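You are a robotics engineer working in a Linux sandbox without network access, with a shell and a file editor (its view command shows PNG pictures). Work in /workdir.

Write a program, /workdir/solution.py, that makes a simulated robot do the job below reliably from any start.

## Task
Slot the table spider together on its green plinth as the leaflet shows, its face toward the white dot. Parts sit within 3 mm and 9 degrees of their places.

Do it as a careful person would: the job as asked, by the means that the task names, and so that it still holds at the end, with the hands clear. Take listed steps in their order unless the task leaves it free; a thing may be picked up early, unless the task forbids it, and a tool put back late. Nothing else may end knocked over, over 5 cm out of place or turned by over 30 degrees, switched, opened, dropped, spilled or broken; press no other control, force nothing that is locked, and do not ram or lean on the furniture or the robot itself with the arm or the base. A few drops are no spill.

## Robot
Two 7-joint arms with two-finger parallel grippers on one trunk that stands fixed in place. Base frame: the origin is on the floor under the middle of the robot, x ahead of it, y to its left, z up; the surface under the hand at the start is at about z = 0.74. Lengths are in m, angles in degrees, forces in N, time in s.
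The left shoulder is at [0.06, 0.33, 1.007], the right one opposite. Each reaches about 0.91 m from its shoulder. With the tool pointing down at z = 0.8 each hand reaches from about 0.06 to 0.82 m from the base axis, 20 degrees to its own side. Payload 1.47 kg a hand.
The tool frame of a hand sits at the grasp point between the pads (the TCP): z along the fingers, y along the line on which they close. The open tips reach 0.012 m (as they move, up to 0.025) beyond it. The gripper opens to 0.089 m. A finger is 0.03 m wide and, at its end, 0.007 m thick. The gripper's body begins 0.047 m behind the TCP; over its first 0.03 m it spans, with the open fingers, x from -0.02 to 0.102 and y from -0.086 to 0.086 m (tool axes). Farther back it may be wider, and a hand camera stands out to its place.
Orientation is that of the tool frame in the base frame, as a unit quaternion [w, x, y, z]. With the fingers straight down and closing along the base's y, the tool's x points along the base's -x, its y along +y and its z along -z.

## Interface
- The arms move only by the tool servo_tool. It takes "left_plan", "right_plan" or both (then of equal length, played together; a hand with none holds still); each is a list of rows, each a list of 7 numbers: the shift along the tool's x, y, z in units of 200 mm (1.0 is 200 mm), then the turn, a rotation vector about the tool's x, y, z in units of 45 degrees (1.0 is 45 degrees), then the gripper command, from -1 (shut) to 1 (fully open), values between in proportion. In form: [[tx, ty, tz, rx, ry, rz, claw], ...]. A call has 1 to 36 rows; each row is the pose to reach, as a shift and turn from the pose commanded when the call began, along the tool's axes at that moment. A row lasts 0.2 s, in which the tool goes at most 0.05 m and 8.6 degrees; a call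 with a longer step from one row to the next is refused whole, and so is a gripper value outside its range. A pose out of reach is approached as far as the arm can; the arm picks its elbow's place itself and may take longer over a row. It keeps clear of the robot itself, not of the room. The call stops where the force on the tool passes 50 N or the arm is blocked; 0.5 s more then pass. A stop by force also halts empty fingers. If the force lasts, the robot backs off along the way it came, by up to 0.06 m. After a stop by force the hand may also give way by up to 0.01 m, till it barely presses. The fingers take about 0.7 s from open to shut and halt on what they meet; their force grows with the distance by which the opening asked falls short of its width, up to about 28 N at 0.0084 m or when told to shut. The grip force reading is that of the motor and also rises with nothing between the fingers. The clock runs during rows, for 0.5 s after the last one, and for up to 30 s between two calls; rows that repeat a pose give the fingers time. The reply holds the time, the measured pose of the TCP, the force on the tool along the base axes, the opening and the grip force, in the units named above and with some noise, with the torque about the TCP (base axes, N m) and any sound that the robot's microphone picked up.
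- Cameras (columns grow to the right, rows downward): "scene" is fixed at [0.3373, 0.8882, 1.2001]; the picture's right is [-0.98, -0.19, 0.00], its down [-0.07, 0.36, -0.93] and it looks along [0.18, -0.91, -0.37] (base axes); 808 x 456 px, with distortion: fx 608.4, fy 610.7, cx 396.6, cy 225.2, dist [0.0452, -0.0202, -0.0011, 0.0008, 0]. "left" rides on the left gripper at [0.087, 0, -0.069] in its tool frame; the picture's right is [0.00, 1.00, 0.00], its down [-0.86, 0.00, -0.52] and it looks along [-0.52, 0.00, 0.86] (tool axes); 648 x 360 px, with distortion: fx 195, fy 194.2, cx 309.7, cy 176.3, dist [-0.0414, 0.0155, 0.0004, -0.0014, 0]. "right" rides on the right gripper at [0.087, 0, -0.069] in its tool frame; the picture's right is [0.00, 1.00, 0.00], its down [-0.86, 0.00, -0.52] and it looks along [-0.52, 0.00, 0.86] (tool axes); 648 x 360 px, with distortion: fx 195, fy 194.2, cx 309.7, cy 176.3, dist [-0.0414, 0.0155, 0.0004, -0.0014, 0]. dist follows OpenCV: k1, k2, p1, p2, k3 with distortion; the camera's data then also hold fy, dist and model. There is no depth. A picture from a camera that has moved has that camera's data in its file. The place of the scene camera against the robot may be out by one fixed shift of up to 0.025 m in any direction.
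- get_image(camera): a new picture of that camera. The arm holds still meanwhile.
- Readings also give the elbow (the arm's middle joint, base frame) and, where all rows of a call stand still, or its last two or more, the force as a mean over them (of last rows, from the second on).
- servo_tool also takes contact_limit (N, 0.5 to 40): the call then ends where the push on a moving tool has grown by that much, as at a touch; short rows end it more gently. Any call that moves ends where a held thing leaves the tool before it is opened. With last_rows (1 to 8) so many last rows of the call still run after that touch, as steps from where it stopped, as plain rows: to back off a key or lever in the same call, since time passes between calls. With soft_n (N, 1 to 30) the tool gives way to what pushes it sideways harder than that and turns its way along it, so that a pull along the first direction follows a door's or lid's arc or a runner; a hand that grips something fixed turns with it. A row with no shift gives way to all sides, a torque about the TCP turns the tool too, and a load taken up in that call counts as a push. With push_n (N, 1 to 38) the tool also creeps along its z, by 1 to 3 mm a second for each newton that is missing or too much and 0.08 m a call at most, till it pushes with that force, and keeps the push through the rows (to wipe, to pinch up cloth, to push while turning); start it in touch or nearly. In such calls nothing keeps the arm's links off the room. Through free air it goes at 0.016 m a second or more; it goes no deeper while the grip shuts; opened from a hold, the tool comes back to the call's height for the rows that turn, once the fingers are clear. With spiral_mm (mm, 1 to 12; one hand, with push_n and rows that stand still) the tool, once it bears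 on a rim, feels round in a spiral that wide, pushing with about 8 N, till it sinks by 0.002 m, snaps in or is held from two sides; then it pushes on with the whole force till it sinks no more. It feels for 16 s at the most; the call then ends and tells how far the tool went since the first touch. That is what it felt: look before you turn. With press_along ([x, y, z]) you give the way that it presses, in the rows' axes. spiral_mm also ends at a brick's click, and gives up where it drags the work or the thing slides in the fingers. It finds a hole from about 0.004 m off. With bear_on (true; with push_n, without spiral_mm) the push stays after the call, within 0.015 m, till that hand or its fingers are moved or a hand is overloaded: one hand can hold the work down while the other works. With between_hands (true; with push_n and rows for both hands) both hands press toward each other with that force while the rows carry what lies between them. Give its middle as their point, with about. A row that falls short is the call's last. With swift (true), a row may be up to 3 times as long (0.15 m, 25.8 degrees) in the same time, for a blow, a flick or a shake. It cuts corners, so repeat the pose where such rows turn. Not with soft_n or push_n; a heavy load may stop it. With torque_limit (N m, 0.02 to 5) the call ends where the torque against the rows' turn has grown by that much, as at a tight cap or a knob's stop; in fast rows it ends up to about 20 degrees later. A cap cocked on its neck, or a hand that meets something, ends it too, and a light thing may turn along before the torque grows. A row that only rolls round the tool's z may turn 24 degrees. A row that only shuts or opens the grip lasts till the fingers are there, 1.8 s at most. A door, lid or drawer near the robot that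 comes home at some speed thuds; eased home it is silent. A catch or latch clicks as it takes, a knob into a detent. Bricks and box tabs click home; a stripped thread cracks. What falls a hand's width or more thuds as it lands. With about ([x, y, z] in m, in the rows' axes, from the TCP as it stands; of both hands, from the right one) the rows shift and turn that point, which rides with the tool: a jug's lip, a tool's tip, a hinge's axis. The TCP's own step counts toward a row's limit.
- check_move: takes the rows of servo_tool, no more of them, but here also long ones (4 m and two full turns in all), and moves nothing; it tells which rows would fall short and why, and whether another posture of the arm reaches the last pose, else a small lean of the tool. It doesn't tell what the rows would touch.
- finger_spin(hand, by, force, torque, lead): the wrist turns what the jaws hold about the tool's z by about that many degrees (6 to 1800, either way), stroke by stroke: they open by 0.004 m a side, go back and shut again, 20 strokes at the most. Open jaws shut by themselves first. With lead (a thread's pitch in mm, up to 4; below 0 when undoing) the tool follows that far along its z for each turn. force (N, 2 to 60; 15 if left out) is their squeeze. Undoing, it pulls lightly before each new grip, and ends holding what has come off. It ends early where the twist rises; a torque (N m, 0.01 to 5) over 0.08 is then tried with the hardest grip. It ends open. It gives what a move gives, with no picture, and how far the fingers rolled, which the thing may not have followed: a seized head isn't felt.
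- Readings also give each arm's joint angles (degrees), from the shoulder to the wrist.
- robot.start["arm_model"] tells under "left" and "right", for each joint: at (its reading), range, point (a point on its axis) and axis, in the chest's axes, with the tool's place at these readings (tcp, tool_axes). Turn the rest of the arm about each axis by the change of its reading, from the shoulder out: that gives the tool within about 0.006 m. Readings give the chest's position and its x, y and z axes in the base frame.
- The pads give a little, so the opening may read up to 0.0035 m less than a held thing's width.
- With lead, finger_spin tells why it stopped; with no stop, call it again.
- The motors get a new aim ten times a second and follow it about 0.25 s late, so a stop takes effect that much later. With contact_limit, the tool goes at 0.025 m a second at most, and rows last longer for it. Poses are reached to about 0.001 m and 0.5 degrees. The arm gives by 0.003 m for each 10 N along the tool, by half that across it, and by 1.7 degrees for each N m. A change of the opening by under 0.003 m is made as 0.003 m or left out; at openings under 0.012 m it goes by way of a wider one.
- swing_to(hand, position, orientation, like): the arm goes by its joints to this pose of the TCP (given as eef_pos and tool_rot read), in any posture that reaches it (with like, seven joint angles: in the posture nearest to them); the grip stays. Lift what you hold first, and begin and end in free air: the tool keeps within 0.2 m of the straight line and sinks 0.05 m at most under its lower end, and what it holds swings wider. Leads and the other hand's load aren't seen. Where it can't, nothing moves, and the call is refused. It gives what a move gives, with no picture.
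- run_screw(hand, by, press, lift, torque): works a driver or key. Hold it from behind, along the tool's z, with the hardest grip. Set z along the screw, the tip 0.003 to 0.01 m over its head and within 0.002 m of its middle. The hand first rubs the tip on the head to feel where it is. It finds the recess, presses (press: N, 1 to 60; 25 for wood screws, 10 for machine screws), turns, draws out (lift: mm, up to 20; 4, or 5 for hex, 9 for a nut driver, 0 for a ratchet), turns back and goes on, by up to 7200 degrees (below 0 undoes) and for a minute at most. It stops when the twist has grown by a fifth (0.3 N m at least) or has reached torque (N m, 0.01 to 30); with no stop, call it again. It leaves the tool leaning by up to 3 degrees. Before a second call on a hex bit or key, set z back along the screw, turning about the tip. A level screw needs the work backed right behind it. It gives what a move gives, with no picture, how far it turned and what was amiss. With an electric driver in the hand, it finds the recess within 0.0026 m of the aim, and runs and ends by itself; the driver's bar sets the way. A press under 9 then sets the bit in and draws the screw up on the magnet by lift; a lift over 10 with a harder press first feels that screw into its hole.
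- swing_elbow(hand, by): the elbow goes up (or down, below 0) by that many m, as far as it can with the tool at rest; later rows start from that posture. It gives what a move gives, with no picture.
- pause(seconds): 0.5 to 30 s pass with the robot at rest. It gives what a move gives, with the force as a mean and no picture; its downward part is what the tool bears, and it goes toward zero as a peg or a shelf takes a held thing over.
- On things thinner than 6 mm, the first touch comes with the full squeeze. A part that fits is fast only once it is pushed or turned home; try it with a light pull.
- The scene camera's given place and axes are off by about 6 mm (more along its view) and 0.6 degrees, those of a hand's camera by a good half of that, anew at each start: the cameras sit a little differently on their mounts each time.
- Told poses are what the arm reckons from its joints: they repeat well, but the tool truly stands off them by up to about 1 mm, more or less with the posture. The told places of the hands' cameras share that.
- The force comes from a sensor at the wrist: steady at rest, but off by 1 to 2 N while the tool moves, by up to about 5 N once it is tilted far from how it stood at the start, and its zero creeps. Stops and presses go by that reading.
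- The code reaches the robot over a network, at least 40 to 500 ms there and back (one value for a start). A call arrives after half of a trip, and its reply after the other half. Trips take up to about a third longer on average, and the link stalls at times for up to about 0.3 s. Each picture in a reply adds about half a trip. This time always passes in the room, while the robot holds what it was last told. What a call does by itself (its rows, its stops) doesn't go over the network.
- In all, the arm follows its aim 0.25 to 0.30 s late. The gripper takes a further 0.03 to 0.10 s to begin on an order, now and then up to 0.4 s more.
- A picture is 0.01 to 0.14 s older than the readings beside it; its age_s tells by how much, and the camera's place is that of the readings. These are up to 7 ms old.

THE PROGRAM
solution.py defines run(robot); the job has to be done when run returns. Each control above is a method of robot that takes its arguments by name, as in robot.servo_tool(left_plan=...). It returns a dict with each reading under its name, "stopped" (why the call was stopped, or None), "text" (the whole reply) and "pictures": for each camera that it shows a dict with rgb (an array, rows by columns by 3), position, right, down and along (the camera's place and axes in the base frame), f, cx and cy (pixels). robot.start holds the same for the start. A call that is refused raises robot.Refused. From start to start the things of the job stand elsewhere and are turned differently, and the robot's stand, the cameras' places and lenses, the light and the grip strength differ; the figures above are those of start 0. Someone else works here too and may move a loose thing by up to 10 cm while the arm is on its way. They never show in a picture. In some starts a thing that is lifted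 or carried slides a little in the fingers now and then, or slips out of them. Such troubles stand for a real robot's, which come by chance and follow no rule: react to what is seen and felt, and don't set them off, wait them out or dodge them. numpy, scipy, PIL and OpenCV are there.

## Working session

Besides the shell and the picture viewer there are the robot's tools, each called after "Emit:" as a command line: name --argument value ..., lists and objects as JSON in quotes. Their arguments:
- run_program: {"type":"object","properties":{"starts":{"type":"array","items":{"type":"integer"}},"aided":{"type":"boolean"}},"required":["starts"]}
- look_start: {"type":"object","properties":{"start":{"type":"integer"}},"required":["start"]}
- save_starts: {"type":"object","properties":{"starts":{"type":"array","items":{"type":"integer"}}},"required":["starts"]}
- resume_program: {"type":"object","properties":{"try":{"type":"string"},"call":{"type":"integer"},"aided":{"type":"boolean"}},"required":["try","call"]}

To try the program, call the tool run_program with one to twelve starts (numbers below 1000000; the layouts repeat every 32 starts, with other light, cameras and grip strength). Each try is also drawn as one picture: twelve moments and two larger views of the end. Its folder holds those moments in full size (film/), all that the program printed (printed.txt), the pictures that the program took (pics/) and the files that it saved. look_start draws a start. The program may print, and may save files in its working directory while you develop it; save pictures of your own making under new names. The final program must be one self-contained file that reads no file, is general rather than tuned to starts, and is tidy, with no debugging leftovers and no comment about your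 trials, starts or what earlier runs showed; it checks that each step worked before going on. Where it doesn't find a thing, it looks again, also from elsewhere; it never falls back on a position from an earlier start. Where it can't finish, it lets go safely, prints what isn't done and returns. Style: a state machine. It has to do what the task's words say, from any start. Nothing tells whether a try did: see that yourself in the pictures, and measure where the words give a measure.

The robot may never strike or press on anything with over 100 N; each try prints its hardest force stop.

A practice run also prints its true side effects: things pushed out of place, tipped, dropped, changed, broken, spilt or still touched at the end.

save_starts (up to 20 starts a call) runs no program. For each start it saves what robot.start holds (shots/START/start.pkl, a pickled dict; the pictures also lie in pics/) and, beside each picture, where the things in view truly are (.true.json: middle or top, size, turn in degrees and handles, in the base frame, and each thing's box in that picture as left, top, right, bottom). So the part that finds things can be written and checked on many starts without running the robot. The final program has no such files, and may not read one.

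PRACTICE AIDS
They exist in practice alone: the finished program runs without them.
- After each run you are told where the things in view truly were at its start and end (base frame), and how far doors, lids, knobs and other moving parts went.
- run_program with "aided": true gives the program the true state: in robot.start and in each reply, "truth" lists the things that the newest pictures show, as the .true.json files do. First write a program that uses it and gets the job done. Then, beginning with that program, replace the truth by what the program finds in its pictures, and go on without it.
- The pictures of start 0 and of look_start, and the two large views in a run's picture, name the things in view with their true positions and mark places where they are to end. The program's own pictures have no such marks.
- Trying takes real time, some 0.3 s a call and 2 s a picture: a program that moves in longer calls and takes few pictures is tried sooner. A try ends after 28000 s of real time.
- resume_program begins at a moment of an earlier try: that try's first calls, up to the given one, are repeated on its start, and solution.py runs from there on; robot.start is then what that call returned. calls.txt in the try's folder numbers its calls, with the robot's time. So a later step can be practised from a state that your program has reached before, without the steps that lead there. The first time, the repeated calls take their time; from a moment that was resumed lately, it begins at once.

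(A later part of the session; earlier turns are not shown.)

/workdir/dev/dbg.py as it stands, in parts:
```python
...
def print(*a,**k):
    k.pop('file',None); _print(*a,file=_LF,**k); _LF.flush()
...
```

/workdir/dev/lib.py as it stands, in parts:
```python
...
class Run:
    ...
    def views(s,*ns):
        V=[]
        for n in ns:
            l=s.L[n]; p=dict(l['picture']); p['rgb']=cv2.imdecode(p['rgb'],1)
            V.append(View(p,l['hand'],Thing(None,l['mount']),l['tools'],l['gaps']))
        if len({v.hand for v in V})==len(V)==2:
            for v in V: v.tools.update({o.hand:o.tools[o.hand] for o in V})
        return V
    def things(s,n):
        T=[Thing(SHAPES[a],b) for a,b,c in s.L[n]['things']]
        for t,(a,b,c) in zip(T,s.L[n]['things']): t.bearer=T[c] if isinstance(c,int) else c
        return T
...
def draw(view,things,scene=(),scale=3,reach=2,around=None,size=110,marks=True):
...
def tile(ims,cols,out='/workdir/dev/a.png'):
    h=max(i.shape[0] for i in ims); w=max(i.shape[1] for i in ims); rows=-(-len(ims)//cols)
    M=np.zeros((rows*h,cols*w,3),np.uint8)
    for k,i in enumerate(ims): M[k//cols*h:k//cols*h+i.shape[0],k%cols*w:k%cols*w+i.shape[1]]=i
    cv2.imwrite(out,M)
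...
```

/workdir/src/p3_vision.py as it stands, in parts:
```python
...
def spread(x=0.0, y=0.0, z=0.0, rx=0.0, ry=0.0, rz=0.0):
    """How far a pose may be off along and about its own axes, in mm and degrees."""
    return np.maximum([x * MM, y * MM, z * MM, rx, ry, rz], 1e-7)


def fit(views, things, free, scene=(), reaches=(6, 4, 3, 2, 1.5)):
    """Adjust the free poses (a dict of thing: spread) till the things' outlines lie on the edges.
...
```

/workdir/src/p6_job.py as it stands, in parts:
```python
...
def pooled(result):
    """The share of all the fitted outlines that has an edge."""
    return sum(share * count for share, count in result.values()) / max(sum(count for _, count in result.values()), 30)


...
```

```bash
cd /workdir; cat src/p6_job.py
```

```text
# ---------------------------------------------------------------------------------------------
# The job: each state is a method that returns the next one
# ---------------------------------------------------------------------------------------------
STEPS = [(SPINE, 0)] + LEAFLET
BOARD_SPREAD = spread(4, 4, 1, 0.3, 0.3, 1.5)
WIDE_SEARCH = (10, 7, 5, 3, 2, 1.5)
EMPTY_HEIGHT = TALLEST + 0.045        # the height of the TCP at which an empty hand clears everything
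REST = {hand: tool_pose((0.40, 0.37 * SIDE[hand], 1.0), 45 * SIDE[hand]) for hand in HANDS}
MOST_TROUBLES = 8


def pooled(result):
    """The share of all the fitted outlines that has an edge."""
    return sum(share * count for share, count in result.values()) / max(sum(count for _, count in result.values()), 30)


class Job:
    def __init__(self, robot):
        self.arms = Arms(robot)
        self.plinth = Thing(PLINTH, np.eye(4))
        self.racks = [Thing(shape, np.eye(4)) for shape in (DISC_RACK, LEG_RACK)]
        self.boards = [self.plinth] + self.racks
        self.parts = [Thing(plate, pose, rack) for rack in self.racks for plate, pose in rack.shape.slots]
        self.lost = set(self.boards)
        self.dragged = {board: np.zeros(3) for board in self.boards}
        self.calibrated = set()
        self.seated = []
        self.part = self.plan = None
        self.troubles = 0

    def run(self):
        state = self.survey
        while state:
            try:
                state = state()
            except (Trouble, self.arms.robot.Refused) as trouble:
                print(f"{state.__name__}: {trouble}")
                self.troubles += 1
                state = self.recover if self.troubles <= MOST_TROUBLES and state != self.finish else None

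    # ----- what is where ---------------------------------------------------------------------

    def group(self, board):
        return [board] + [part for part in self.parts if part.bearer is board]

    def scene(self):
        return [thing for thing in self.boards + self.parts if thing not in self.lost and thing.bearer not in self.lost]

    def hand_for(self, thing):
        return "left" if thing.place()[1, 3] > self.plinth.pose[1, 3] else "right"

    def target(self):
        """The pose on the plinth that the part in hand goes to."""
        return seat_of(*STEPS[len(self.seated)]) @ self.plan.flip

    def find(self, board, views):
        """Search the views for a board whose place is unknown."""
        held = [part for part in self.parts if part.bearer in HANDS]
        group, guesses = self.group(board), []
        for pose, score in find_boards(views, board.shape, 1 if board is self.plinth else 3, held):
            for angle in range(0, 360, 90 if board is self.plinth else 180):
                board.pose = pose @ turn("z", angle)
                if board is self.plinth:
                    evidence = dot_brightness(views, board.pose, group[1:])
                else:
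                    evidence = np.mean([colour_share(views, part, group)[0] for part in group[1:]] or [1])
                if score > 0.35 and evidence > 0.3:
                    guesses.append((evidence * score, board.pose))
        for _, board.pose in sorted(guesses, key=lambda guess: -guess[0])[:2]:
            slacks = {view.slack: spread(3, 3, 8, 0.5, 0.5, 0.5) for view in views if view.hand not in self.calibrated}
            result = fit(views, group, {board: spread(6, 6, 0.5, 0.2, 0.2, 3), **slacks}, group + held, WIDE_SEARCH)
            if pooled(result) > 0.5:
                self.lost.discard(board)
                return

    def track(self, board, views):
        """Fit a board and what stands on it to new views; it is lost if it is no longer there."""
        before = board.pose
        result = fit(views, self.group(board), {board: BOARD_SPREAD}, self.scene())
        if (result[board][0] if result[board][1] > 80 else pooled(result)) < 0.6:
            board.pose = before
            self.lost.add(board)
            raise Trouble(f"the {board.shape.name} is not where it was")
        return result

    # ----- states ----------------------------------------------------------------------------

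    def survey(self):
        """Find the plinth and the racks, if need be from several places."""
        arms = self.arms
        free = [hand for hand in HANDS if not any(part.bearer == hand for part in self.parts)]
        for x, y, yaw in (None, None, None), (0.47, 0.17, 20), (0.55, 0.25, 280), (0.5, 0.3, 70):
            for hand in free if x else ():
                arms.travel(hand, tool_pose((x, y * SIDE[hand], 1.02), yaw * SIDE[hand]), EMPTY_HEIGHT)
            views = arms.look(*HANDS)
            for board in self.boards:
                if board in self.lost:
                    self.find(board, views)
            if not self.lost:
                return self.calibrate
        raise Trouble("cannot see the " + " and the ".join(board.shape.name for board in self.lost))

    def calibrate(self):
        """Learn how each camera sits on its hand, from several views of the same boards."""
        arms = self.arms
        for hand in HANDS:
            if hand in self.calibrated:
                continue
            arms.travel(OTHER[hand], REST[OTHER[hand]], EMPTY_HEIGHT)
            arms.opening[hand] = 0.0
            rack = max(self.racks, key=lambda rack: SIDE[hand] * rack.pose[1, 3])
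            focus, views = (rack.pose[:3, 3] + self.plinth.pose[:3, 3]) / 2, []
            for yaw, lean, back, height in (30, 0, 0.12, 0.22), (100, 20, 0.03, 0.19), (190, 0, 0.02, 0.18), (270, 0, 0.03, 0.17):
                pose = frame(focus) @ tool_pose((0, 0, height), yaw * SIDE[hand], lean)
                arms.travel(hand, within_reach(hand, moved(pose, back * unit(pose[:3, 0] * (1, 1, 0)))), EMPTY_HEIGHT)
                views += arms.look(hand)
            boards = [self.plinth, rack]
            free = {arms.mount[hand]: spread(3, 3, 7, 0.5, 0.5, 0.5), **{board: spread(8, 8, 0.5, 0.15, 0.15, 3) for board in boards},
                    **{view.slack: spread(0.3, 0.3, 0.3, 0.06, 0.06, 0.06) for view in views}}
            fit(views, boards, free, self.scene(), WIDE_SEARCH)
            for view, board in product(views, boards):
                share, count = fit([view], [board], {board: spread()}, self.scene(), (1.5,))[board]
                if count > 60 and share < 0.6:
                    arms.mount[hand].pose = np.eye(4)
                    self.lost.add(board)
                    raise Trouble(f"the views of the {board.shape.name} do not agree")
            self.calibrated.add(hand)
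        return self.choose

    def choose(self):
        """Pick out the leaflet's next part and a way to carry it; bring things within reach first."""
        if self.part and self.part.bearer in HANDS:
            return self.carry
        if len(self.seated) == len(STEPS):
            return self.finish
        plate, notch = STEPS[len(self.seated)]
        target = self.plinth.pose @ seat_of(plate, notch)
        self.part = min((part for part in self.parts if part.shape is plate and part.bearer in self.racks),
                        key=lambda part: -part.place()[0, 3] if plate is SHORT else part.place()[0, 3])
        hand = self.hand_for(self.part)
        if self.seated:
            pull = self.plinth_pull()
            if norm(pull) > 0:
                return self.drag(self.plinth, pull)
        for pull in np.outer(np.arange(0, 0.12, 0.005), (-1, 0, 0)):
            self.plan = plan_transfer(hand, plate, moved(self.part.place(), pull), target)
            if self.plan:
                return self.drag(self.part.bearer, pull - (0.006, 0, 0)) if norm(pull) else self.pick
        raise Trouble(f"no way to carry the {plate.name} to its place")

    def plinth_pull(self):
        """The shift of the plinth that brings the remaining notches within easy reach."""
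        jobs = [(self.hand_for(next(part for part in self.parts if part.shape is plate and part not in self.seated)),
                 plate, seat_of(plate, notch)) for plate, notch in STEPS[len(self.seated):]]
        nearest = min(rack.pose[0, 3] - self.dragged[rack][0] for rack in self.racks) - 0.06

        def cost(pull):
            pose = moved(self.plinth.pose, pull)
            reserve = moved(pose, (0.006 * (norm(pull) > 0), 0, 0))
            plans = [plan_transfer(hand, plate, reserve @ seat, reserve @ seat) for hand, plate, seat in jobs]
            total = max(plan.cost if plan else 1000 for plan in plans)
            if norm(pull):
                squeeze = max(0.008 - min(board_gap(self.plinth, pose, rack) for rack in self.racks), 0)
                total += (1 if len(self.seated) == 1 else 100) + 20 * norm(pull) + 200 * max(nearest - pose[0, 3], 0) + 2000 * squeeze
            return total

        pulls = [np.array([-back, side, 0]) for back in np.arange(0, max(self.plinth.pose[0, 3] - nearest + 0.06, 0.01), 0.015)
                 for side in (0, -0.02, 0.02)]
        return pulls[0] if cost(pulls[0]) < 2 else min(pulls, key=cost)

    def take_hold(self, hand, part, grasp):
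        """Close the fingers on a standing part. Returns that part's pose in the tool frame."""
        arms, board = self.arms, part.bearer
        arms.travel(OTHER[hand], REST[OTHER[hand]], EMPTY_HEIGHT)
        arms.opening[hand] = 0.04
        arms.travel(hand, within_reach(hand, moved(lifted(part.place() @ grasp, EMPTY_HEIGHT), (-0.03, 0, 0))), EMPTY_HEIGHT)
        self.track(board, arms.look(hand))
        arms.go(hand, moved(part.place() @ grasp, 0.028 * UP), step=0.02)
        views = arms.look(hand)
        if self.track(board, views)[part][0] < 0.4:
            raise Trouble(f"the {part.shape.name} is not in its slot")
        goal = arms.aim[hand] @ inv(views[0].tools[hand]) @ part.place() @ grasp
        if arms.feel(hand, goal, 6) > 2 * MM:
            raise Trouble(f"something is in the way of the fingers at the {part.shape.name}")
        views = arms.look(hand)
        self.track(board, views)
        arms.grip(hand, 0.0)
        if not self.holds(hand):
            raise Trouble(f"the fingers did not get the {part.shape.name}")
        seen = to_step(grasp @ inv(views[0].tools[hand]) @ part.place())
        return inv(grasp) @ from_step(seen * (1, 0, 1, 0, 1, 0))

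    def holds(self, hand):
        return abs(self.arms.gaps()[hand] - THICK) < 1.6 * MM

    def drag(self, board, pull):
        """Slide a board over the table by a part that stands in it."""
        arms, ways = self.arms, []
        for hand, part, flip in product(HANDS, self.group(board)[1:], FLIPS):
            for cost, grasp in grasps_of(part.shape):
                tool = part.place() @ flip @ grasp
                if all(reaches(hand, moved(tool, by)) for by in (0 * UP, 0.03 * UP, pull)):
                    ways.append((cost + 30 * norm(tool[:2, 3] - board.pose[:2, 3]) + stretch(hand, tool), hand, part, flip @ grasp))
        if not ways:
            raise Trouble(f"cannot reach the {board.shape.name}")
        _, hand, part, grasp = min(ways, key=lambda way: way[0])
        self.take_hold(hand, part, grasp)
        start = arms.aim[hand]
        arms.feel(hand, moved(start, pull), 14, step=0.005)
        done = (arms.aim[hand] - start)[:3, 3] * (1, 1, 0)
        board.pose = moved(board.pose, done)
        self.dragged[board] += done
        arms.grip(hand, 0.03)
        arms.go(hand, moved(arms.aim[hand], 0.03 * UP), step=0.015)
        self.track(board, arms.look(hand))
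        return self.choose

    def pick(self):
        """Take the part and draw it out of its slot."""
        arms, hand, part = self.arms, self.plan.hand, self.part
        part.pose, part.bearer = self.take_hold(hand, part, self.plan.grasp), hand
        if arms.feel(hand, moved(arms.aim[hand], 0.022 * UP), 15) > 4 * MM:
            raise Trouble(f"the {part.shape.name} sticks in its rack")
        return self.carry

    def hover_height(self, close):
        """How far over its seat the part is held: just over the slot, or clear of the seated parts."""
        plate = self.part.shape
        if plate is SPINE:
            return TAB_DEPTH + (0.004 if close else 0.025)
        tops = [SPINE_TOP] + [other.pose[2, 3] + min(other.shape.height, 0.077) for other in self.seated[-2:] if not close]
        return max(tops) + (0.005 if close else 0.012) - plate.mouth - self.target()[2, 3]

    def over_seat(self, height):
        return self.plinth.pose @ shift(z=height) @ self.target() @ inv(self.part.pose)

    def check_grip(self):
        if not self.holds(self.plan.hand):
            raise Trouble(f"the {self.part.shape.name} has slipped out of the fingers")

    def carry(self):
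        """Bring the part over its place, and the other hand to where it can watch."""
        arms, hand, part = self.arms, self.plan.hand, self.part
        height = carrying_height(part.shape)
        arms.travel(hand, within_reach(hand, lifted(self.over_seat(0), height)), height)
        self.check_grip()
        self.track(self.plinth, arms.look(hand))
        arms.go(hand, self.over_seat(self.hover_height(False)), step=0.02)
        others = [thing for thing in self.scene() if thing is not part]
        arms.opening[OTHER[hand]] = 0.0
        for pose in plan_watch(arms, OTHER[hand], part, arms.aim[hand], others)[::5]:
            try:
                arms.travel(OTHER[hand], pose, EMPTY_HEIGHT)
                return self.align
            except Trouble:
                arms.travel(OTHER[hand], REST[OTHER[hand]], EMPTY_HEIGHT)
        raise Trouble("there is no place to watch from")

    def measure(self):
        """Fit the held part and the plinth in both cameras. Returns the tool's pose as its camera tells it."""
        hand, part = self.plan.hand, self.part
        own, other = views = self.arms.look(hand, OTHER[hand])
        self.check_grip()
        self.track(self.plinth, [own])
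        group = self.group(self.plinth)
        fit([other], group, {other.slack: spread(2, 2, 2, 0.5, 0.5, 0.5)}, self.scene())
        free = {self.plinth: BOARD_SPREAD, other.slack: spread(1, 1, 1, 0.3, 0.3, 0.3), part: spread(0.5, 0.3, 0.5, 0.3, 0.5, 0.3)}
        result = fit(views, group + [part], free, self.scene(), (2, 1.5))
        if result[part][0] < 0.65:
            free[part] = spread(5, 0.3, 5, 0.3, 5, 0.3)
            result = fit(views, group + [part], free, self.scene(), WIDE_SEARCH)
        if result[part][0] < 0.5:
            raise Trouble(f"cannot make out the {part.shape.name} in the fingers")
        return own.tools[hand]

    def align(self):
        """Come down to just over the slot, correcting by what both cameras see."""
        arms, hand = self.arms, self.plan.hand
        for _ in range(5):
            tool = self.measure()
            goal = self.over_seat(self.hover_height(True))
            mouth = self.part.pose @ shift(z=self.part.shape.mouth)
            miss = to_step(inv(goal @ mouth) @ tool @ mouth)
            if norm(miss[:2]) < 0.7 * MM and abs(miss[2]) < 2.5 * MM and norm(miss[3:]) < 1.5:
                break
            step = arms.aim[hand] @ inv(tool) @ goal
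            arms.go(hand, lifted(step, arms.aim[hand][2, 3]), step, step=0.012)
        self.drop_left = self.hover_height(True) + miss[2]
        return self.seat_spine if self.part.shape is SPINE else self.seat

    def seat_spine(self):
        """Feel for the plinth's slots with the tabs and press them home."""
        arms, hand = self.arms, self.plan.hand
        start = arms.aim[hand]
        if arms.feel(hand, moved(start, -(self.drop_left + 2 * MM) * UP), 5, step=0.003) > 5 * MM:
            arms.play(hand, [arms.aim[hand]] * 3, push_n=12, spiral_mm=3, press_along=(start[:3, :3].T @ -UP).tolist())
        if start[2, 3] - arms.pose(hand)[2, 3] < self.drop_left - 3 * MM:
            arms.go(hand, start)
            raise Trouble("the spine's tabs did not find the slots")
        return self.release

    def seat(self):
        """Lower the part into its notch."""
        arms, hand = self.arms, self.plan.hand
        start = arms.aim[hand]
        short = arms.feel(hand, moved(start, -(self.drop_left + 2 * MM) * UP), 6, step=0.003) - 2 * MM
        if short > 2.5 * MM:
            arms.go(hand, start, step=0.008)
            raise Trouble(f"the {self.part.shape.name} stopped {short / MM:.0f} mm over its seat")
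        return self.release

    def release(self):
        """Open just enough to clear the part but not its neighbour, and draw the hand up."""
        arms, hand, part = self.arms, self.plan.hand, self.part
        self.check_grip()
        arms.grip(hand, 0.02 if part.shape is SPINE else 0.008)
        part.pose, part.bearer = self.target(), self.plinth
        aside = moved(arms.aim[hand], -0.8 * MM * self.plinth.pose[:3, 0])
        arms.go(hand, aside, moved(aside, 0.02 * UP), moved(aside, 0.065 * UP), step=0.01)
        return self.verify

    def verify(self):
        """See that the part sits in its place."""
        arms, hand, part = self.arms, self.plan.hand, self.part
        own, other = views = arms.look(hand, OTHER[hand])
        self.track(self.plinth, [own])
        group = self.group(self.plinth)
        fit([other], group, {other.slack: spread(2, 2, 2, 0.5, 0.5, 0.5)}, self.scene())
        seat = part.pose
        result = fit(views, group, {self.plinth: BOARD_SPREAD, other.slack: spread(1, 1, 1, 0.3, 0.3, 0.3),
                                    part: spread(1, 1, 4, 2, 3, 2)}, self.scene())
        miss, part.pose = to_step(inv(seat) @ part.pose), seat
        if result[part][0] < 0.5 or norm(miss[:3]) > 2.5 * MM or norm(miss[3:]) > 6:
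            raise Trouble(f"the {part.shape.name} does not sit right")
        self.seated.append(part)
        arms.travel(OTHER[hand], REST[OTHER[hand]], EMPTY_HEIGHT)
        return self.choose

    def recover(self):
        """Get the hands clear, then look for whatever has moved."""
        arms = self.arms
        holding = self.part and self.part.bearer in HANDS
        if holding and not self.holds(self.part.bearer):
            return self.finish
        if self.part and self.part.bearer is self.plinth and self.part not in self.seated:
            self.seated.append(self.part)
        for hand in HANDS:
            if not (holding and hand == self.part.bearer):
                arms.grip(hand, 0.02)
                arms.travel(hand, REST[hand], EMPTY_HEIGHT)
        return self.survey if self.lost else self.calibrate

    def finish(self):
        for hand in HANDS:
            self.arms.travel(hand, REST[hand], EMPTY_HEIGHT)
        left = [plate.name for plate, _ in STEPS[len(self.seated):]]
        print("Not done: " + ", ".join(left) if left else "The spider is together.")


def run(robot):
    Job(robot).run()
```

```bash
cd /workdir; cat dev/dbg.py dev/lib.py dev/sm.sh dev/v2.py dev/v1.py dev/slip.py
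```

```text
# ======================= development wrapper =======================
import pickle,time,traceback,sys
np.set_printoptions(precision=2,suppress=True,linewidth=200)
LOG=[]
_print=print; _LF=open('log.txt','w')
def print(*a,**k):
    k.pop('file',None); _print(*a,file=_LF,**k); _LF.flush()
def ps(T):
    e=Rotation.from_matrix(T[:3,:3]).as_euler('xyz',degrees=True); return f"[{T[0,3]*1000:.1f} {T[1,3]*1000:.1f} {T[2,3]*1000:.1f} | {e[0]:.1f} {e[1]:.1f} {e[2]:.1f}]"
class Spy:
    def __init__(s,r): s.r=r; s.start=r.start; s.Refused=r.Refused; s.last=r.start; s.truth=r.start.get('truth'); s.n=0; s.known={}
    def __getattr__(s,k):
        f=getattr(s.r,k)
        def g(**a):
            o=f(**a); s.n+=1
            if 'left_eef_pos' in o: s.last=o
            if o.get('stopped') or 'sound' in o.get('text','') or 'heard' in o.get('text',''):
                h='left' if 'left_plan' in a else 'right'
                print('      #',s.n,k,h,np.array(o[h+'_eef_pos'])*1000,o[h+'_force'],o[h+'_finger_gap'],(o.get('stopped') or '')[:110],[l for l in o['text'].split('\n') if 'sound' in l or 'heard' in l or 'since' in l])
            if k=='get_image': s.truth=o.get('truth'); s.pic=o['pictures'][a['camera']]
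            return o
        return g
    def tr(s,*names):
        return [(t['name'],t['centre'],t['yaw'],t['tilt']) for t in s.truth or [] if any(n in t['name'] for n in names) and 'centre' in t]
_fit=fit
def fit(views,things,free,scene=(),reaches=(6,4,3,2,1.5)):
    before={t:t.pose for t in free}
    r=_fit(views,things,free,scene,reaches)
    who=sys._getframe(1).f_code.co_name
    ch=' '.join(f"{t.shape.name if t.shape else 'cam'}{ps(inv(before[t])@t.pose)}" for t in free if t.shape or len(free)<5 or t in JOB.arms.mount.values())
    low=' '.join(f"{t.shape.name[:5]}:{a:.2f}/{n}" for t,(a,n) in r.items() if a<0.7 or t in free)
    if len(free)>1 or who!='calibrate': print(f"      fit#{SPY.n} {who} {'+'.join(v.hand[0] for v in views)} {pooled(r):.2f} {low} {ch}")
    return r
_view=Arms.view
def view(self,hand,picture):
    v=_view(self,hand,picture)
    J=JOB
    idx={t:i for i,t in enumerate(J.boards+J.parts)}
    LOG.append(dict(n=SPY.n,hand=hand,picture={k:x for k,x in picture.items()},mount=self.mount[hand].pose,tools=self.poses(),gaps=self.gaps(),truth=SPY.truth,
        things=[(t.shape.name,t.pose,idx.get(t.bearer,t.bearer)) for t in J.boards+J.parts]))
    return v
Arms.view=view
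def _wrap(name):
    f=getattr(Job,name)
    def g(self,*a):
        t0=time.process_time()
        print(f"{name} n={SPY.n} t={SPY.last['clock']}",self.part.shape.name if self.part and name!='choose' else '',[x.shape.name if isinstance(x,Thing) else x for x in a] or '',
              f"{self.plan.hand} cost {self.plan.cost:.1f}" if name=='pick' else '')
        return f(self,*a)
    g.__name__=name; setattr(Job,name,g)
for _n in STATES if 'STATES' in globals() else 'survey calibrate choose drag pick carry align seat_spine seat release verify recover finish'.split(): _wrap(_n)
def run(robot):
    global SPY,JOB
    SPY=Spy(robot); JOB=Job(SPY)
    try: JOB.run()
    except Exception: print(traceback.format_exc()); _print(traceback.format_exc()[-600:])
    finally:
        for l in LOG: l['picture']['rgb']=cv2.imencode('.jpg',l['picture']['rgb'],[1,98,cv2.IMWRITE_JPEG_SAMPLING_FACTOR,cv2.IMWRITE_JPEG_SAMPLING_FACTOR_444])[1]
        pickle.dump(LOG,open('views.pkl','wb'))
        _print('TROUBLES',JOB.troubles,'seated',len(JOB.seated))
        print('TROUBLES',JOB.troubles,'seated',len(JOB.seated),'cpu',round(time.process_time()),'mounts',[ps(m.pose) for m in JOB.arms.mount.values()])
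import glob,pickle,sys,json
for _f in sorted(glob.glob('/workdir/src/p*.py')): exec(compile(open(_f).read(),_f,'exec'))
np.set_printoptions(precision=4,suppress=True,linewidth=170)
SHAPES={s.name:s for s in (SPINE,SMALL,MEDIUM,LARGE,FACE,SHORT,LONG,PLINTH,DISC_RACK,LEG_RACK)}
def reading_tools(r):
    return ({h:frame(r[h+'_eef_pos'],Rotation.from_quat(np.roll(r[h+'_tool_rot'],-1)).as_matrix()) for h in ('left','right')},{h:r[h+'_finger_gap'] for h in ('left','right')})
class Run:
    def __init__(s,k):
        a,b=str(k).split(':'); s.dir=f'/workdir/runs/{int(a):03d}_start{b}'; s.L={l['n']:l for l in pickle.load(open(s.dir+'/views.pkl','rb'))}
    def views(s,*ns):
        V=[]
        for n in ns:
            l=s.L[n]; p=dict(l['picture']); p['rgb']=cv2.imdecode(p['rgb'],1)
            V.append(View(p,l['hand'],Thing(None,l['mount']),l['tools'],l['gaps']))
        if len({v.hand for v in V})==len(V)==2:
            for v in V: v.tools.update({o.hand:o.tools[o.hand] for o in V})
        return V
    def things(s,n):
        T=[Thing(SHAPES[a],b) for a,b,c in s.L[n]['things']]
        for t,(a,b,c) in zip(T,s.L[n]['things']): t.bearer=T[c] if isinstance(c,int) else c
        return T
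    def truth(s,n): return [(t['name'],t.get('centre'),t.get('yaw'),t.get('tilt')) for t in s.L[n]['truth'] or []]
def draw(view,things,scene=(),scale=3,reach=2,around=None,size=110,marks=True):
    im=cv2.resize(view.image[:,:,::-1].clip(0,255).astype(np.uint8),None,fx=scale,fy=scale,interpolation=cv2.INTER_CUBIC)
    for t in things if marks else []:
        m=match_edges(view,t,scene,reach)
        if not len(m.points): continue
        px=view.project(apply(view.place_of(t),m.points)); ms=m.misses()
        for p,w,e in zip(px,m.weights,ms):
            c=(0,0,255) if w==0 else (0,255,255) if abs(e)>0.8 else (255,255,0)
            cv2.circle(im,tuple(np.round(((p+0.5)*scale-0.5)*4).astype(int)),3,c,-1,cv2.LINE_AA,2)
    if around is not None:
        c=view.project(apply(view.place_of(around),np.array([[0,0,getattr(around.shape,'height',0)/2]])))[0]
        im=cv2.getRectSubPix(im,(size*scale,size*scale),tuple((c*scale).round().astype(float)))
    return np.ascontiguousarray(im[::-1,::-1])
def tile(ims,cols,out='/workdir/dev/a.png'):
    h=max(i.shape[0] for i in ims); w=max(i.shape[1] for i in ims); rows=-(-len(ims)//cols)
    M=np.zeros((rows*h,cols*w,3),np.uint8)
    for k,i in enumerate(ims): M[k//cols*h:k//cols*h+i.shape[0],k%cols*w:k%cols*w+i.shape[1]]=i
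    cv2.imwrite(out,M)
def ps(T): 
    e=Rotation.from_matrix(T[:3,:3]).as_euler('xyz',degrees=True); return f"[{T[0,3]*1000:.2f} {T[1,3]*1000:.2f} {T[2,3]*1000:.2f} | {e[0]:.2f} {e[1]:.2f} {e[2]:.2f}]"
#!/bin/bash
# troubles of the given runs
for k in "$@"; do for d in $(ls -d /workdir/runs/$(printf %03d $k)_*); do echo "== $(basename $d)"; grep -v '^      ' $d/log.txt | grep -E '^[a-z_]+: |Traceback|Error|^drag|TROUBLES|Not done' | cut -c1-150; done; done
from lib import *
ims=[]
for a in sys.argv[1:]:
    k,s,n,b=a.split(':'); R=Run(k+':'+s); v,=R.views(int(n)); T=R.things(int(n)); B=T[int(b)]; G=[B]+[t for t in T if t.bearer is B]
    r=fit([v],G,{B:BOARD_SPREAD},T); print(a,r[B],pooled(r))
    ims.append(draw(v,G,T,1 if len(sys.argv)>3 else 2))
tile(ims,2 if len(ims)>2 else 1)
from lib import *
R=Run(sys.argv[1]); ims=[];raw=[]
for n in map(int,sys.argv[2:]):
    own,oth=V=R.views(n-1,n); T=R.things(n); part=[t for t in T if t.bearer in HANDS][0]; P=T[0]; G=[P]+[t for t in T if t.bearer is P]
    fit([own],G,{P:BOARD_SPREAD},T); fit([oth],G,{oth.slack:spread(2,2,2,.5,.5,.5)},T)
    r=fit(V,G+[part],{P:BOARD_SPREAD,oth.slack:spread(1,1,1,.3,.3,.3),part:spread(3,.3,3,.3,5,.3)},T,(4,3,2,1.5)); print(ps(part.pose),r[part])
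    big=part.shape in(LONG,SHORT,SPINE)
    ims.append(draw(oth,[part],T,2 if big else 4,around=part,size=220 if big else 110)); raw.append(draw(oth,[part],T,2 if big else 4,around=part,size=220 if big else 110,marks=False))
tile(raw+ims,len(ims))
from lib import *
# true in-hand drift of every held part, from the logged truth
NAME={'spine':'spider spine','small disc':'small body disc','medium disc':'medium body disc','large disc':'large body disc','face':'spider face','short leg pair':'short leg pair','long leg pair':'long leg pair'}
for k in sys.argv[1:]:
  for d in sorted(glob.glob(f'/workdir/runs/{int(k):03d}_*')):
    R=Run(k+':'+d.split('start')[1]); out=[]; last=None; first={}
    for n,l in R.L.items():
        T=R.things(n); v=R.views(n)[0]
        for i,t in enumerate(T):
            if t.bearer in HANDS and t.bearer==l['hand']:
                p0=first.setdefault(i,t.pose); c=apply(v.tools[t.bearer]@p0,(0,0,t.shape.height/2))
                tr=[x for x in l['truth'] or [] if x['name']==NAME[t.shape.name] and 'centre' in x]
                if tr:
                    x=min(tr,key=lambda x:norm(x['centre']-c)); e=(x['centre']-c)*1000
                    if norm(e)>2.6 or x['tilt']>1: out.append(f"{n}:{t.shape.name[:6]} {np.round(e,0)} tilt {x['tilt']} est {np.round(to_step(inv(p0)@t.pose)[[0,2,4]]*(1000,1000,1),1)}")
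    print(d.split('/')[-1],*out,sep='\n   ')
```

```bash
cd /workdir; ls runs; bash dev/sm.sh 15; for s in 1 9; do head -20 runs/015_start$s/log.txt | cut -c1-260; done
```

```text
002_start1
004_start0
005_start0
006_start2
007_start2
008_start2
009_start2
010_start2
011_start2
012_start2
013_start2
014_start0
014_start3
014_start5
014_start8
015_start1
015_start10
015_start11
015_start12
015_start4
015_start6
015_start7
015_start9
== 015_start1
calibrate: the views of the leg rack do not agree
calibrate: the views of the leg rack do not agree
calibrate: the views of the leg rack do not agree
calibrate: the views of the leg rack do not agree
calibrate: the views of the leg rack do not agree
calibrate: the views of the leg rack do not agree
calibrate: the views of the leg rack do not agree
calibrate: the views of the leg rack do not agree
calibrate: the views of the leg rack do not agree
TROUBLES 9 seated 0 cpu 15 mounts ['[0.0 0.0 0.0 | 0.0 0.0 0.0]', '[0.0 0.0 0.0 | 0.0 0.0 0.0]']
== 015_start10
drag n=21 t=45.8 spine ['disc rack', array([-0.01,  0.  ,  0.  ])] 
drag n=57 t=95.5 small disc ['plinth', array([-0.03,  0.  ,  0.  ])] 
drag n=246 t=406.9 long leg pair ['leg rack', array([-0.03,  0.  ,  0.  ])] 
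carry: the left hand did not arrive: it fell short
carry: the left hand did not arrive: it fell short
carry: the left hand did not arrive: it fell short
carry: the left hand did not arrive: it fell short
carry: the left hand did not arrive: it fell short
carry: the left hand did not arrive: it fell short
carry: the left hand did not arrive: it fell short
carry: the left hand did not arrive: it fell short
carry: the left hand did not arrive: it fell short
TROUBLES 9 seated 9 cpu 28 mounts ['[0.6 -2.5 -2.8 | 0.2 -0.0 -0.0]', '[2.0 -4.1 3.2 | 0.2 -0.1 -0.4]']
== 015_start11
drag n=45 t=87.0 small disc ['plinth', array([-0.14,  0.  ,  0.  ])] 
choose: the plinth is not where it was
pick: the leg rack is not where it was
pick: the leg rack is not where it was
pick: the leg rack is not where it was
pick: the leg rack is not where it was
carry: the left hand did not arrive: stopped in row 8 (left hand): the held thing left the tool; the commanded pose is now the measured one
Not done: long leg pair, short leg pair, face
TROUBLES 6 seated 8 cpu 28 mounts ['[2.8 0.7 -0.2 | -0.4 0.4 -0.3]', '[-2.3 0.5 1.2 | -0.1 0.0 0.2]']
== 015_start12
TROUBLES 0 seated 11 cpu 32 mounts ['[-1.7 0.6 3.7 | -0.1 0.1 -0.1]', '[0.4 3.3 7.3 | -0.1 0.2 0.2]']
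== 015_start4
drag n=45 t=86.1 small disc ['plinth', array([-0.12,  0.  ,  0.  ])] 
choose: the left hand did not arrive: it fell short
recover: the left hand did not arrive: it fell short
recover: the left hand did not arrive: it fell short
recover: the left hand did not arrive: it fell short
drag n=59 t=109.0 small disc ['plinth', array([-0.12,  0.  ,  0.  ])] 
choose: the left hand did not arrive: it fell short
recover: the left hand did not arrive: it fell short
recover: the left hand did not arrive: it fell short
recover: the left hand did not arrive: it fell short
drag n=73 t=128.7 small disc ['plinth', array([-0.12,  0.  ,  0.  ])] 
choose: the left hand did not arrive: it fell short
TROUBLES 9 seated 1 cpu 7 mounts ['[1.6 2.6 -1.9 | -0.1 0.0 -0.4]', '[2.9 1.5 -3.6 | -0.6 0.0 0.5]']
== 015_start6
drag n=50 t=106.7 small disc ['plinth', array([-0.07, -0.02,  0.  ])] 
drag n=233 t=468.4 long leg pair ['leg rack', array([-0.03,  0.  ,  0.  ])] 
choose: the leg rack is not where it was
carry: the left hand did not arrive: it fell short
carry: the left hand did not arrive: it fell short
carry: the left hand did not arrive: it fell short
carry: the left hand did not arrive: it fell short
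carry: the left hand did not arrive: it fell short
carry: the left hand did not arrive: it fell short
carry: the left hand did not arrive: it fell short
carry: the left hand did not arrive: it fell short
TROUBLES 9 seated 9 cpu 27 mounts ['[3.8 -1.0 -14.0 | 0.2 0.2 -0.0]', '[-1.7 1.5 -7.6 | -0.4 0.0 -0.1]']
== 015_start7
drag n=45 t=82.3 small disc ['plinth', array([-0.09, -0.02,  0.  ])] 
TROUBLES 0 seated 11 cpu 35 mounts ['[2.4 1.6 -0.0 | -0.0 0.1 -0.0]', '[0.8 2.6 1.5 | -0.1 0.2 0.1]']
== 015_start9
calibrate: the views of the leg rack do not agree
calibrate: the views of the leg rack do not agree
calibrate: the views of the leg rack do not agree
calibrate: the left hand did not arrive: it fell short
calibrate: the left hand did not arrive: it fell short
calibrate: the left hand did not arrive: it fell short
calibrate: the left hand did not arrive: it fell short
calibrate: the left hand did not arrive: it fell short
calibrate: the left hand did not arrive: it fell short
TROUBLES 9 seated 0 cpu 8 mounts ['[0.0 0.0 0.0 | 0.0 0.0 0.0]', '[0.0 0.0 0.0 | 0.0 0.0 0.0]']
survey n=0 t=0.0   
      fit#2 find l+r 0.96 plint:0.96/595 plinth[0.6 -4.1 0.0 | 0.0 0.0 -0.3] cam[0.2 -0.8 -1.7 | 0.1 -0.2 0.0] cam[0.9 0.5 4.3 | -0.1 0.2 -0.0]
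      fit#2 find l+r 0.89 disc :0.95/242 disc rack[-3.1 -0.2 -0.0 | 0.1 -0.1 0.1] cam[-0.7 -0.7 -0.1 | 0.0 -0.1 0.1] cam[-0.1 1.0 -3.2 | 0.3 0.3 0.2]
      fit#2 find l+r 0.90 leg r:0.88/366 leg rack[1.4 -1.1 0.0 | -0.0 0.0 -0.2] cam[-0.7 0.4 -0.7 | 0.1 0.3 -0.1] cam[1.0 -0.3 3.2 | -0.2 -0.5 -0.1]
calibrate n=2 t=0.0   
      fit#11 calibrate l+l+l+l 0.87 plint:0.99/1217 leg r:0.63/576 cam[0.2 -2.3 -1.4 | -0.1 -0.2 -0.1] plinth[1.0 -0.5 -1.0 | -0.1 -0.0 0.2] leg rack[-0.2 -0.3 1.1 | 0.3 0.4 0.2]
calibrate: the views of the leg rack do not agree
recover n=11 t=22.9   
survey n=15 t=36.4   
      fit#17 find l+r 0.87 leg r:0.91/236 leg rack[0.5 3.1 -0.0 | -0.0 0.0 -0.1] cam[0.6 -0.4 -1.8 | 0.2 -0.1 -0.1] cam[0.0 0.0 0.0 | 0.0 0.0 0.0]
calibrate n=17 t=36.4   
      fit#26 calibrate l+l+l+l 0.87 plint:0.99/1219 leg r:0.63/581 cam[0.1 -2.6 -0.8 | -0.1 -0.1 -0.1] plinth[-0.1 0.0 -0.7 | -0.0 -0.0 0.0] leg rack[0.7 -0.6 0.9 | 0.3 0.5 0.2]
calibrate: the views of the leg rack do not agree
recover n=26 t=55.3   
survey n=30 t=68.3   
      fit#32 find l+r 0.87 leg r:0.90/236 leg rack[0.5 3.0 -0.0 | -0.0 0.0 -0.2] cam[0.6 -0.4 -2.1 | 0.2 -0.1 -0.0] cam[0.0 0.0 0.0 | 0.0 0.0 0.0]
calibrate n=32 t=68.3   
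      fit#41 calibrate l+l+l+l 0.87 plint:0.99/1219 leg r:0.61/575 cam[-0.2 -2.8 -0.4 | -0.1 -0.1 -0.3] plinth[0.4 0.3 -0.5 | 0.0 -0.0 0.2] leg rack[0.7 -0.9 0.7 | 0.3 0.5 0.3]
calibrate: the views of the leg rack do not agree
recover n=41 t=87.4   
survey n=0 t=0.0   
      fit#2 find l+r 0.92 plint:0.92/578 plinth[-0.2 1.0 0.0 | -0.0 -0.0 0.1] cam[-1.1 -0.2 -1.1 | 0.1 -0.1 0.1] cam[0.8 0.0 4.3 | 0.1 0.1 0.0]
      fit#2 find l+r 0.95 disc :0.98/164 disc rack[-1.1 -1.0 -0.0 | 0.1 -0.1 -1.1] cam[0.0 0.0 0.0 | 0.0 0.0 0.0] cam[-0.3 0.7 -4.7 | 0.5 0.2 0.1]
      fit#2 find l+r 0.91 leg r:0.72/260 leg rack[1.0 2.8 0.0 | -0.1 0.0 -0.5] cam[-2.1 -0.9 1.0 | 0.1 0.2 -0.1] cam[2.4 -0.1 2.2 | -0.3 -0.3 0.1]
calibrate n=2 t=0.0   
      fit#12 calibrate l+l+l+l 0.91 plint:0.98/1219 leg r:0.74/545 cam[-4.1 -2.6 5.9 | -0.2 -0.2 0.1] plinth[2.3 -2.0 -1.2 | -0.1 -0.1 -0.2] leg rack[3.4 3.5 1.4 | -0.1 0.9 -0.2]
calibrate: the views of the leg rack do not agree
recover n=12 t=29.8   
survey n=16 t=43.1   
      fit#18 find l+r 0.89 leg r:0.78/224 leg rack[-0.7 2.3 0.0 | -0.1 0.0 -0.6] cam[0.3 -1.0 4.9 | -0.2 -0.2 -0.1] cam[0.0 0.0 0.0 | 0.0 0.0 0.0]
calibrate n=18 t=43.1   
      fit#27 calibrate l+l+l+l 0.91 plint:0.99/1218 leg r:0.74/548 cam[-4.3 -2.9 6.5 | -0.2 -0.1 0.0] plinth[0.0 -0.0 -0.7 | -0.0 -0.0 0.0] leg rack[5.1 3.6 0.9 | 0.0 0.9 -0.0]
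calibrate: the views of the leg rack do not agree
recover n=27 t=62.2   
survey n=31 t=74.7   
      fit#33 find l+r 0.90 leg r:0.78/224 leg rack[-0.7 2.3 0.0 | -0.1 0.0 -0.6] cam[0.3 -1.0 5.0 | -0.2 -0.2 -0.1] cam[0.0 0.0 0.0 | 0.0 0.0 0.0]
calibrate n=33 t=74.7   
      fit#42 calibrate l+l+l+l 0.91 plint:0.99/1220 leg r:0.75/553 cam[-4.2 -3.5 6.7 | -0.3 -0.2 0.1] plinth[-0.2 -0.2 -0.4 | -0.0 -0.0 -0.1] leg rack[5.3 3.9 0.8 | 0.1 1.0 -0.1]
calibrate: the views of the leg rack do not agree
recover n=42 t=93.9   
```

```bash
cd /workdir/dev; python3 - <<'E'
from lib import *
R=Run('15:1'); print(list(R.L)[:12])
ims=[]
for k,ns in (('15:1',None),('15:9',None)):
    R=Run(k); ns=list(R.L)[3:7] if k=='15:1' else list(R.L)[2:6]; ns=list(R.L)[2:6]
    for n in ns[:2]:
        v,=R.views(n); T=R.things(n); B=T[2]; G=[B]+[t for t in T if t.bearer is B]
        r=fit([v],G,{B:spread(6,6,3,.5,.5,2)},T); print(k,n,r[B],pooled(r))
        ims.append(draw(v,G,T,2)[:, :])
tile([cv2.resize(i,None,fx=.75,fy=.75,interpolation=cv2.INTER_AREA) for i in ims],2)
E
```

```text
[1, 2, 5, 7, 9, 11, 16, 17, 20, 22, 24, 26]
15:1 5 (0.8652482269503546, 141) 0.8951762523191095
15:1 7 (0.9509803921568627, 102) 0.9771689497716894
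15:9 6 (0.9865771812080537, 149) 0.9105928085519922
15:9 8 (1.0, 105) 1.0
```

View /workdir/dev/a.png

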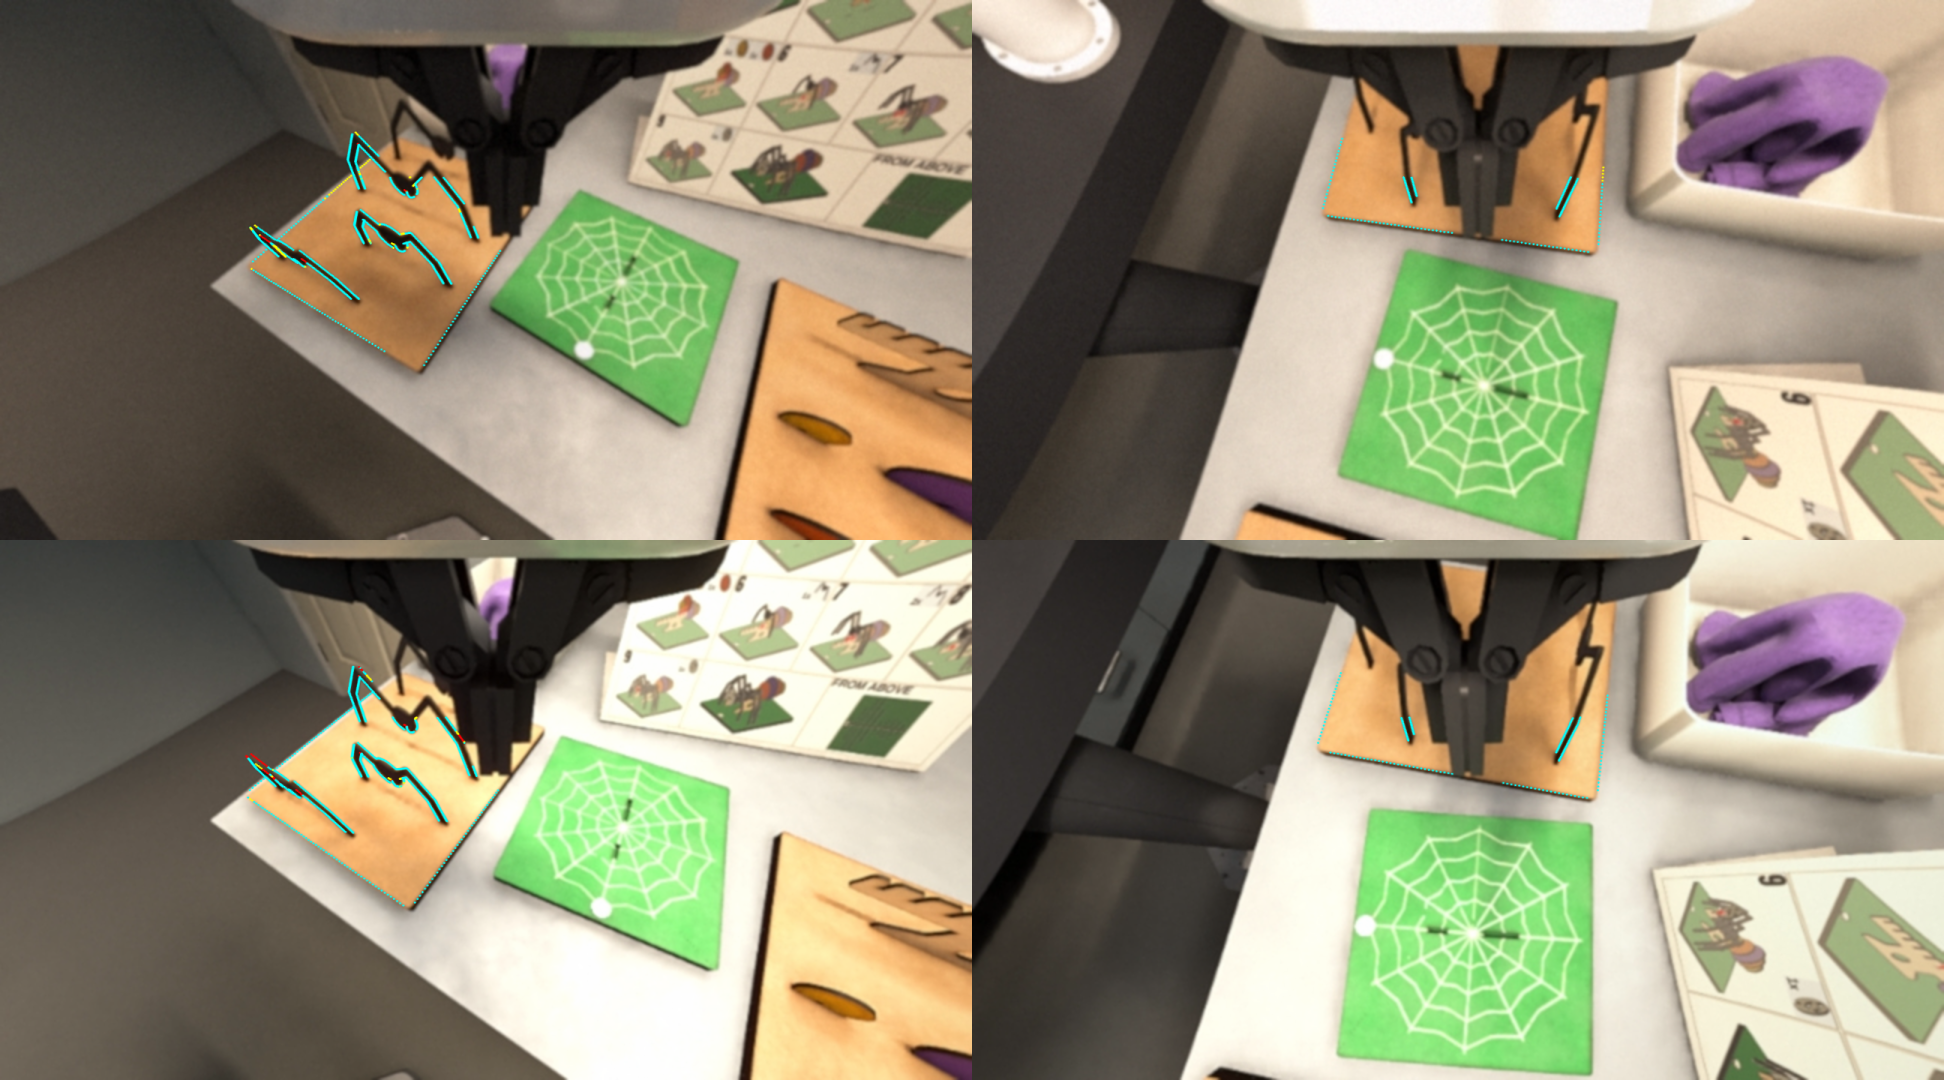

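```bash
cd /workdir/dev; python3 - <<'E'
from lib import *
for k in ('15:1','15:9','15:11','15:12','15:6'):
    R=Run(k); n=list(R.L)[2]
    tr=R.L[n]['truth']
    print(k)
    for t in tr:
        if 'leg' in t['name'] or 'rack' in t['name']: print('  ',{a:b for a,b in t.items() if a!='box'})
E
```

```text
15:1
   {'name': 'short leg pair', 'centre': [0.468, 0.331, 0.786], 'size': [0.132, 0.004, 0.085], 'yaw': -88.0, 'tilt': 0, 'foot_top_z': [0.744, 0.829]}
   {'name': 'long leg pair', 'centre': [0.604, 0.296, 0.799], 'size': [0.2, 0.004, 0.111], 'yaw': -88.0, 'tilt': 0, 'foot_top_z': [0.744, 0.855]}
   {'name': 'long leg pair', 'centre': [0.684, 0.299, 0.799], 'size': [0.2, 0.004, 0.111], 'yaw': -88.0, 'tilt': 0, 'foot_top_z': [0.744, 0.855]}
   {'name': 'short leg pair', 'centre': [0.535, 0.253, 0.786], 'size': [0.132, 0.004, 0.085], 'yaw': -88.0, 'tilt': 0, 'foot_top_z': [0.744, 0.829]}
   {'name': 'leg rack', 'centre': [0.584, 0.295, 0.746], 'size': [0.26, 0.29, 0.013], 'yaw': -88.0, 'tilt': 0, 'foot_top_z': [0.74, 0.753]}
   {'name': 'disc rack', 'centre': [0.589, -0.259, 0.746], 'size': [0.26, 0.29, 0.013], 'yaw': -94.0, 'tilt': 0, 'foot_top_z': [0.74, 0.753]}
15:9
   {'name': 'short leg pair', 'centre': [0.567, 0.237, 0.786], 'size': [0.132, 0.004, 0.085], 'yaw': -91.0, 'tilt': 0, 'foot_top_z': [0.744, 0.829]}
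   {'name': 'long leg pair', 'centre': [0.702, 0.196, 0.799], 'size': [0.2, 0.004, 0.111], 'yaw': -91.0, 'tilt': 0, 'foot_top_z': [0.744, 0.855]}
   {'name': 'long leg pair', 'centre': [0.782, 0.195, 0.799], 'size': [0.2, 0.004, 0.111], 'yaw': -91.0, 'tilt': 0, 'foot_top_z': [0.744, 0.855]}
   {'name': 'short leg pair', 'centre': [0.631, 0.157, 0.786], 'size': [0.132, 0.004, 0.085], 'yaw': -91.0, 'tilt': 0, 'foot_top_z': [0.744, 0.829]}
   {'name': 'leg rack', 'centre': [0.682, 0.196, 0.746], 'size': [0.26, 0.29, 0.013], 'yaw': -91.0, 'tilt': 0, 'foot_top_z': [0.74, 0.753]}
   {'name': 'disc rack', 'centre': [0.665, -0.366, 0.746], 'size': [0.26, 0.29, 0.013], 'yaw': -91.0, 'tilt': 0, 'foot_top_z': [0.74, 0.753]}
15:11
   {'name': 'short leg pair', 'centre': [0.54, 0.232, 0.786], 'size': [0.132, 0.004, 0.085], 'yaw': -90.0, 'tilt': 0, 'foot_top_z': [0.744, 0.829]}
   {'name': 'long leg pair', 'centre': [0.676, 0.193, 0.799], 'size': [0.2, 0.004, 0.111], 'yaw': -90.0, 'tilt': 0, 'foot_top_z': [0.744, 0.855]}
   {'name': 'long leg pair', 'centre': [0.756, 0.193, 0.799], 'size': [0.2, 0.004, 0.111], 'yaw': -90.0, 'tilt': 0, 'foot_top_z': [0.744, 0.855]}
   {'name': 'short leg pair', 'centre': [0.606, 0.152, 0.786], 'size': [0.132, 0.004, 0.085], 'yaw': -90.0, 'tilt': 0, 'foot_top_z': [0.744, 0.829]}
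   {'name': 'leg rack', 'centre': [0.656, 0.193, 0.746], 'size': [0.26, 0.29, 0.013], 'yaw': -90.0, 'tilt': 0, 'foot_top_z': [0.74, 0.753]}
   {'name': 'disc rack', 'centre': [0.688, -0.374, 0.746], 'size': [0.26, 0.29, 0.013], 'yaw': -90.0, 'tilt': 0, 'foot_top_z': [0.74, 0.753]}
15:12
   {'name': 'short leg pair', 'centre': [0.523, 0.324, 0.786], 'size': [0.132, 0.004, 0.085], 'yaw': -92.0, 'tilt': 0, 'foot_top_z': [0.744, 0.829]}
   {'name': 'long leg pair', 'centre': [0.656, 0.279, 0.799], 'size': [0.2, 0.004, 0.111], 'yaw': -92.0, 'tilt': 0, 'foot_top_z': [0.744, 0.855]}
   {'name': 'long leg pair', 'centre': [0.736, 0.276, 0.799], 'size': [0.2, 0.004, 0.111], 'yaw': -92.0, 'tilt': 0, 'foot_top_z': [0.744, 0.855]}
   {'name': 'short leg pair', 'centre': [0.585, 0.242, 0.786], 'size': [0.132, 0.004, 0.085], 'yaw': -92.0, 'tilt': 0, 'foot_top_z': [0.744, 0.829]}
   {'name': 'leg rack', 'centre': [0.636, 0.28, 0.746], 'size': [0.26, 0.29, 0.013], 'yaw': -92.0, 'tilt': 0, 'foot_top_z': [0.74, 0.753]}
   {'name': 'disc rack', 'centre': [0.635, -0.265, 0.746], 'size': [0.26, 0.29, 0.013], 'yaw': -90.0, 'tilt': 0, 'foot_top_z': [0.74, 0.753]}
15:6
   {'name': 'short leg pair', 'centre': [0.571, 0.229, 0.786], 'size': [0.132, 0.004, 0.085], 'yaw': -93.0, 'tilt': 0, 'foot_top_z': [0.744, 0.829]}
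   {'name': 'long leg pair', 'centre': [0.704, 0.183, 0.799], 'size': [0.2, 0.004, 0.111], 'yaw': -93.0, 'tilt': 0, 'foot_top_z': [0.744, 0.855]}
   {'name': 'long leg pair', 'centre': [0.784, 0.179, 0.799], 'size': [0.2, 0.004, 0.111], 'yaw': -93.0, 'tilt': 0, 'foot_top_z': [0.744, 0.855]}
   {'name': 'short leg pair', 'centre': [0.632, 0.146, 0.786], 'size': [0.132, 0.004, 0.085], 'yaw': -93.0, 'tilt': 0, 'foot_top_z': [0.744, 0.829]}
   {'name': 'leg rack', 'centre': [0.684, 0.184, 0.746], 'size': [0.26, 0.29, 0.013], 'yaw': -93.0, 'tilt': 0, 'foot_top_z': [0.74, 0.753]}
   {'name': 'disc rack', 'centre': [0.67, -0.37, 0.746], 'size': [0.26, 0.29, 0.013], 'yaw': -94.0, 'tilt': 0, 'foot_top_z': [0.74, 0.753]}
```

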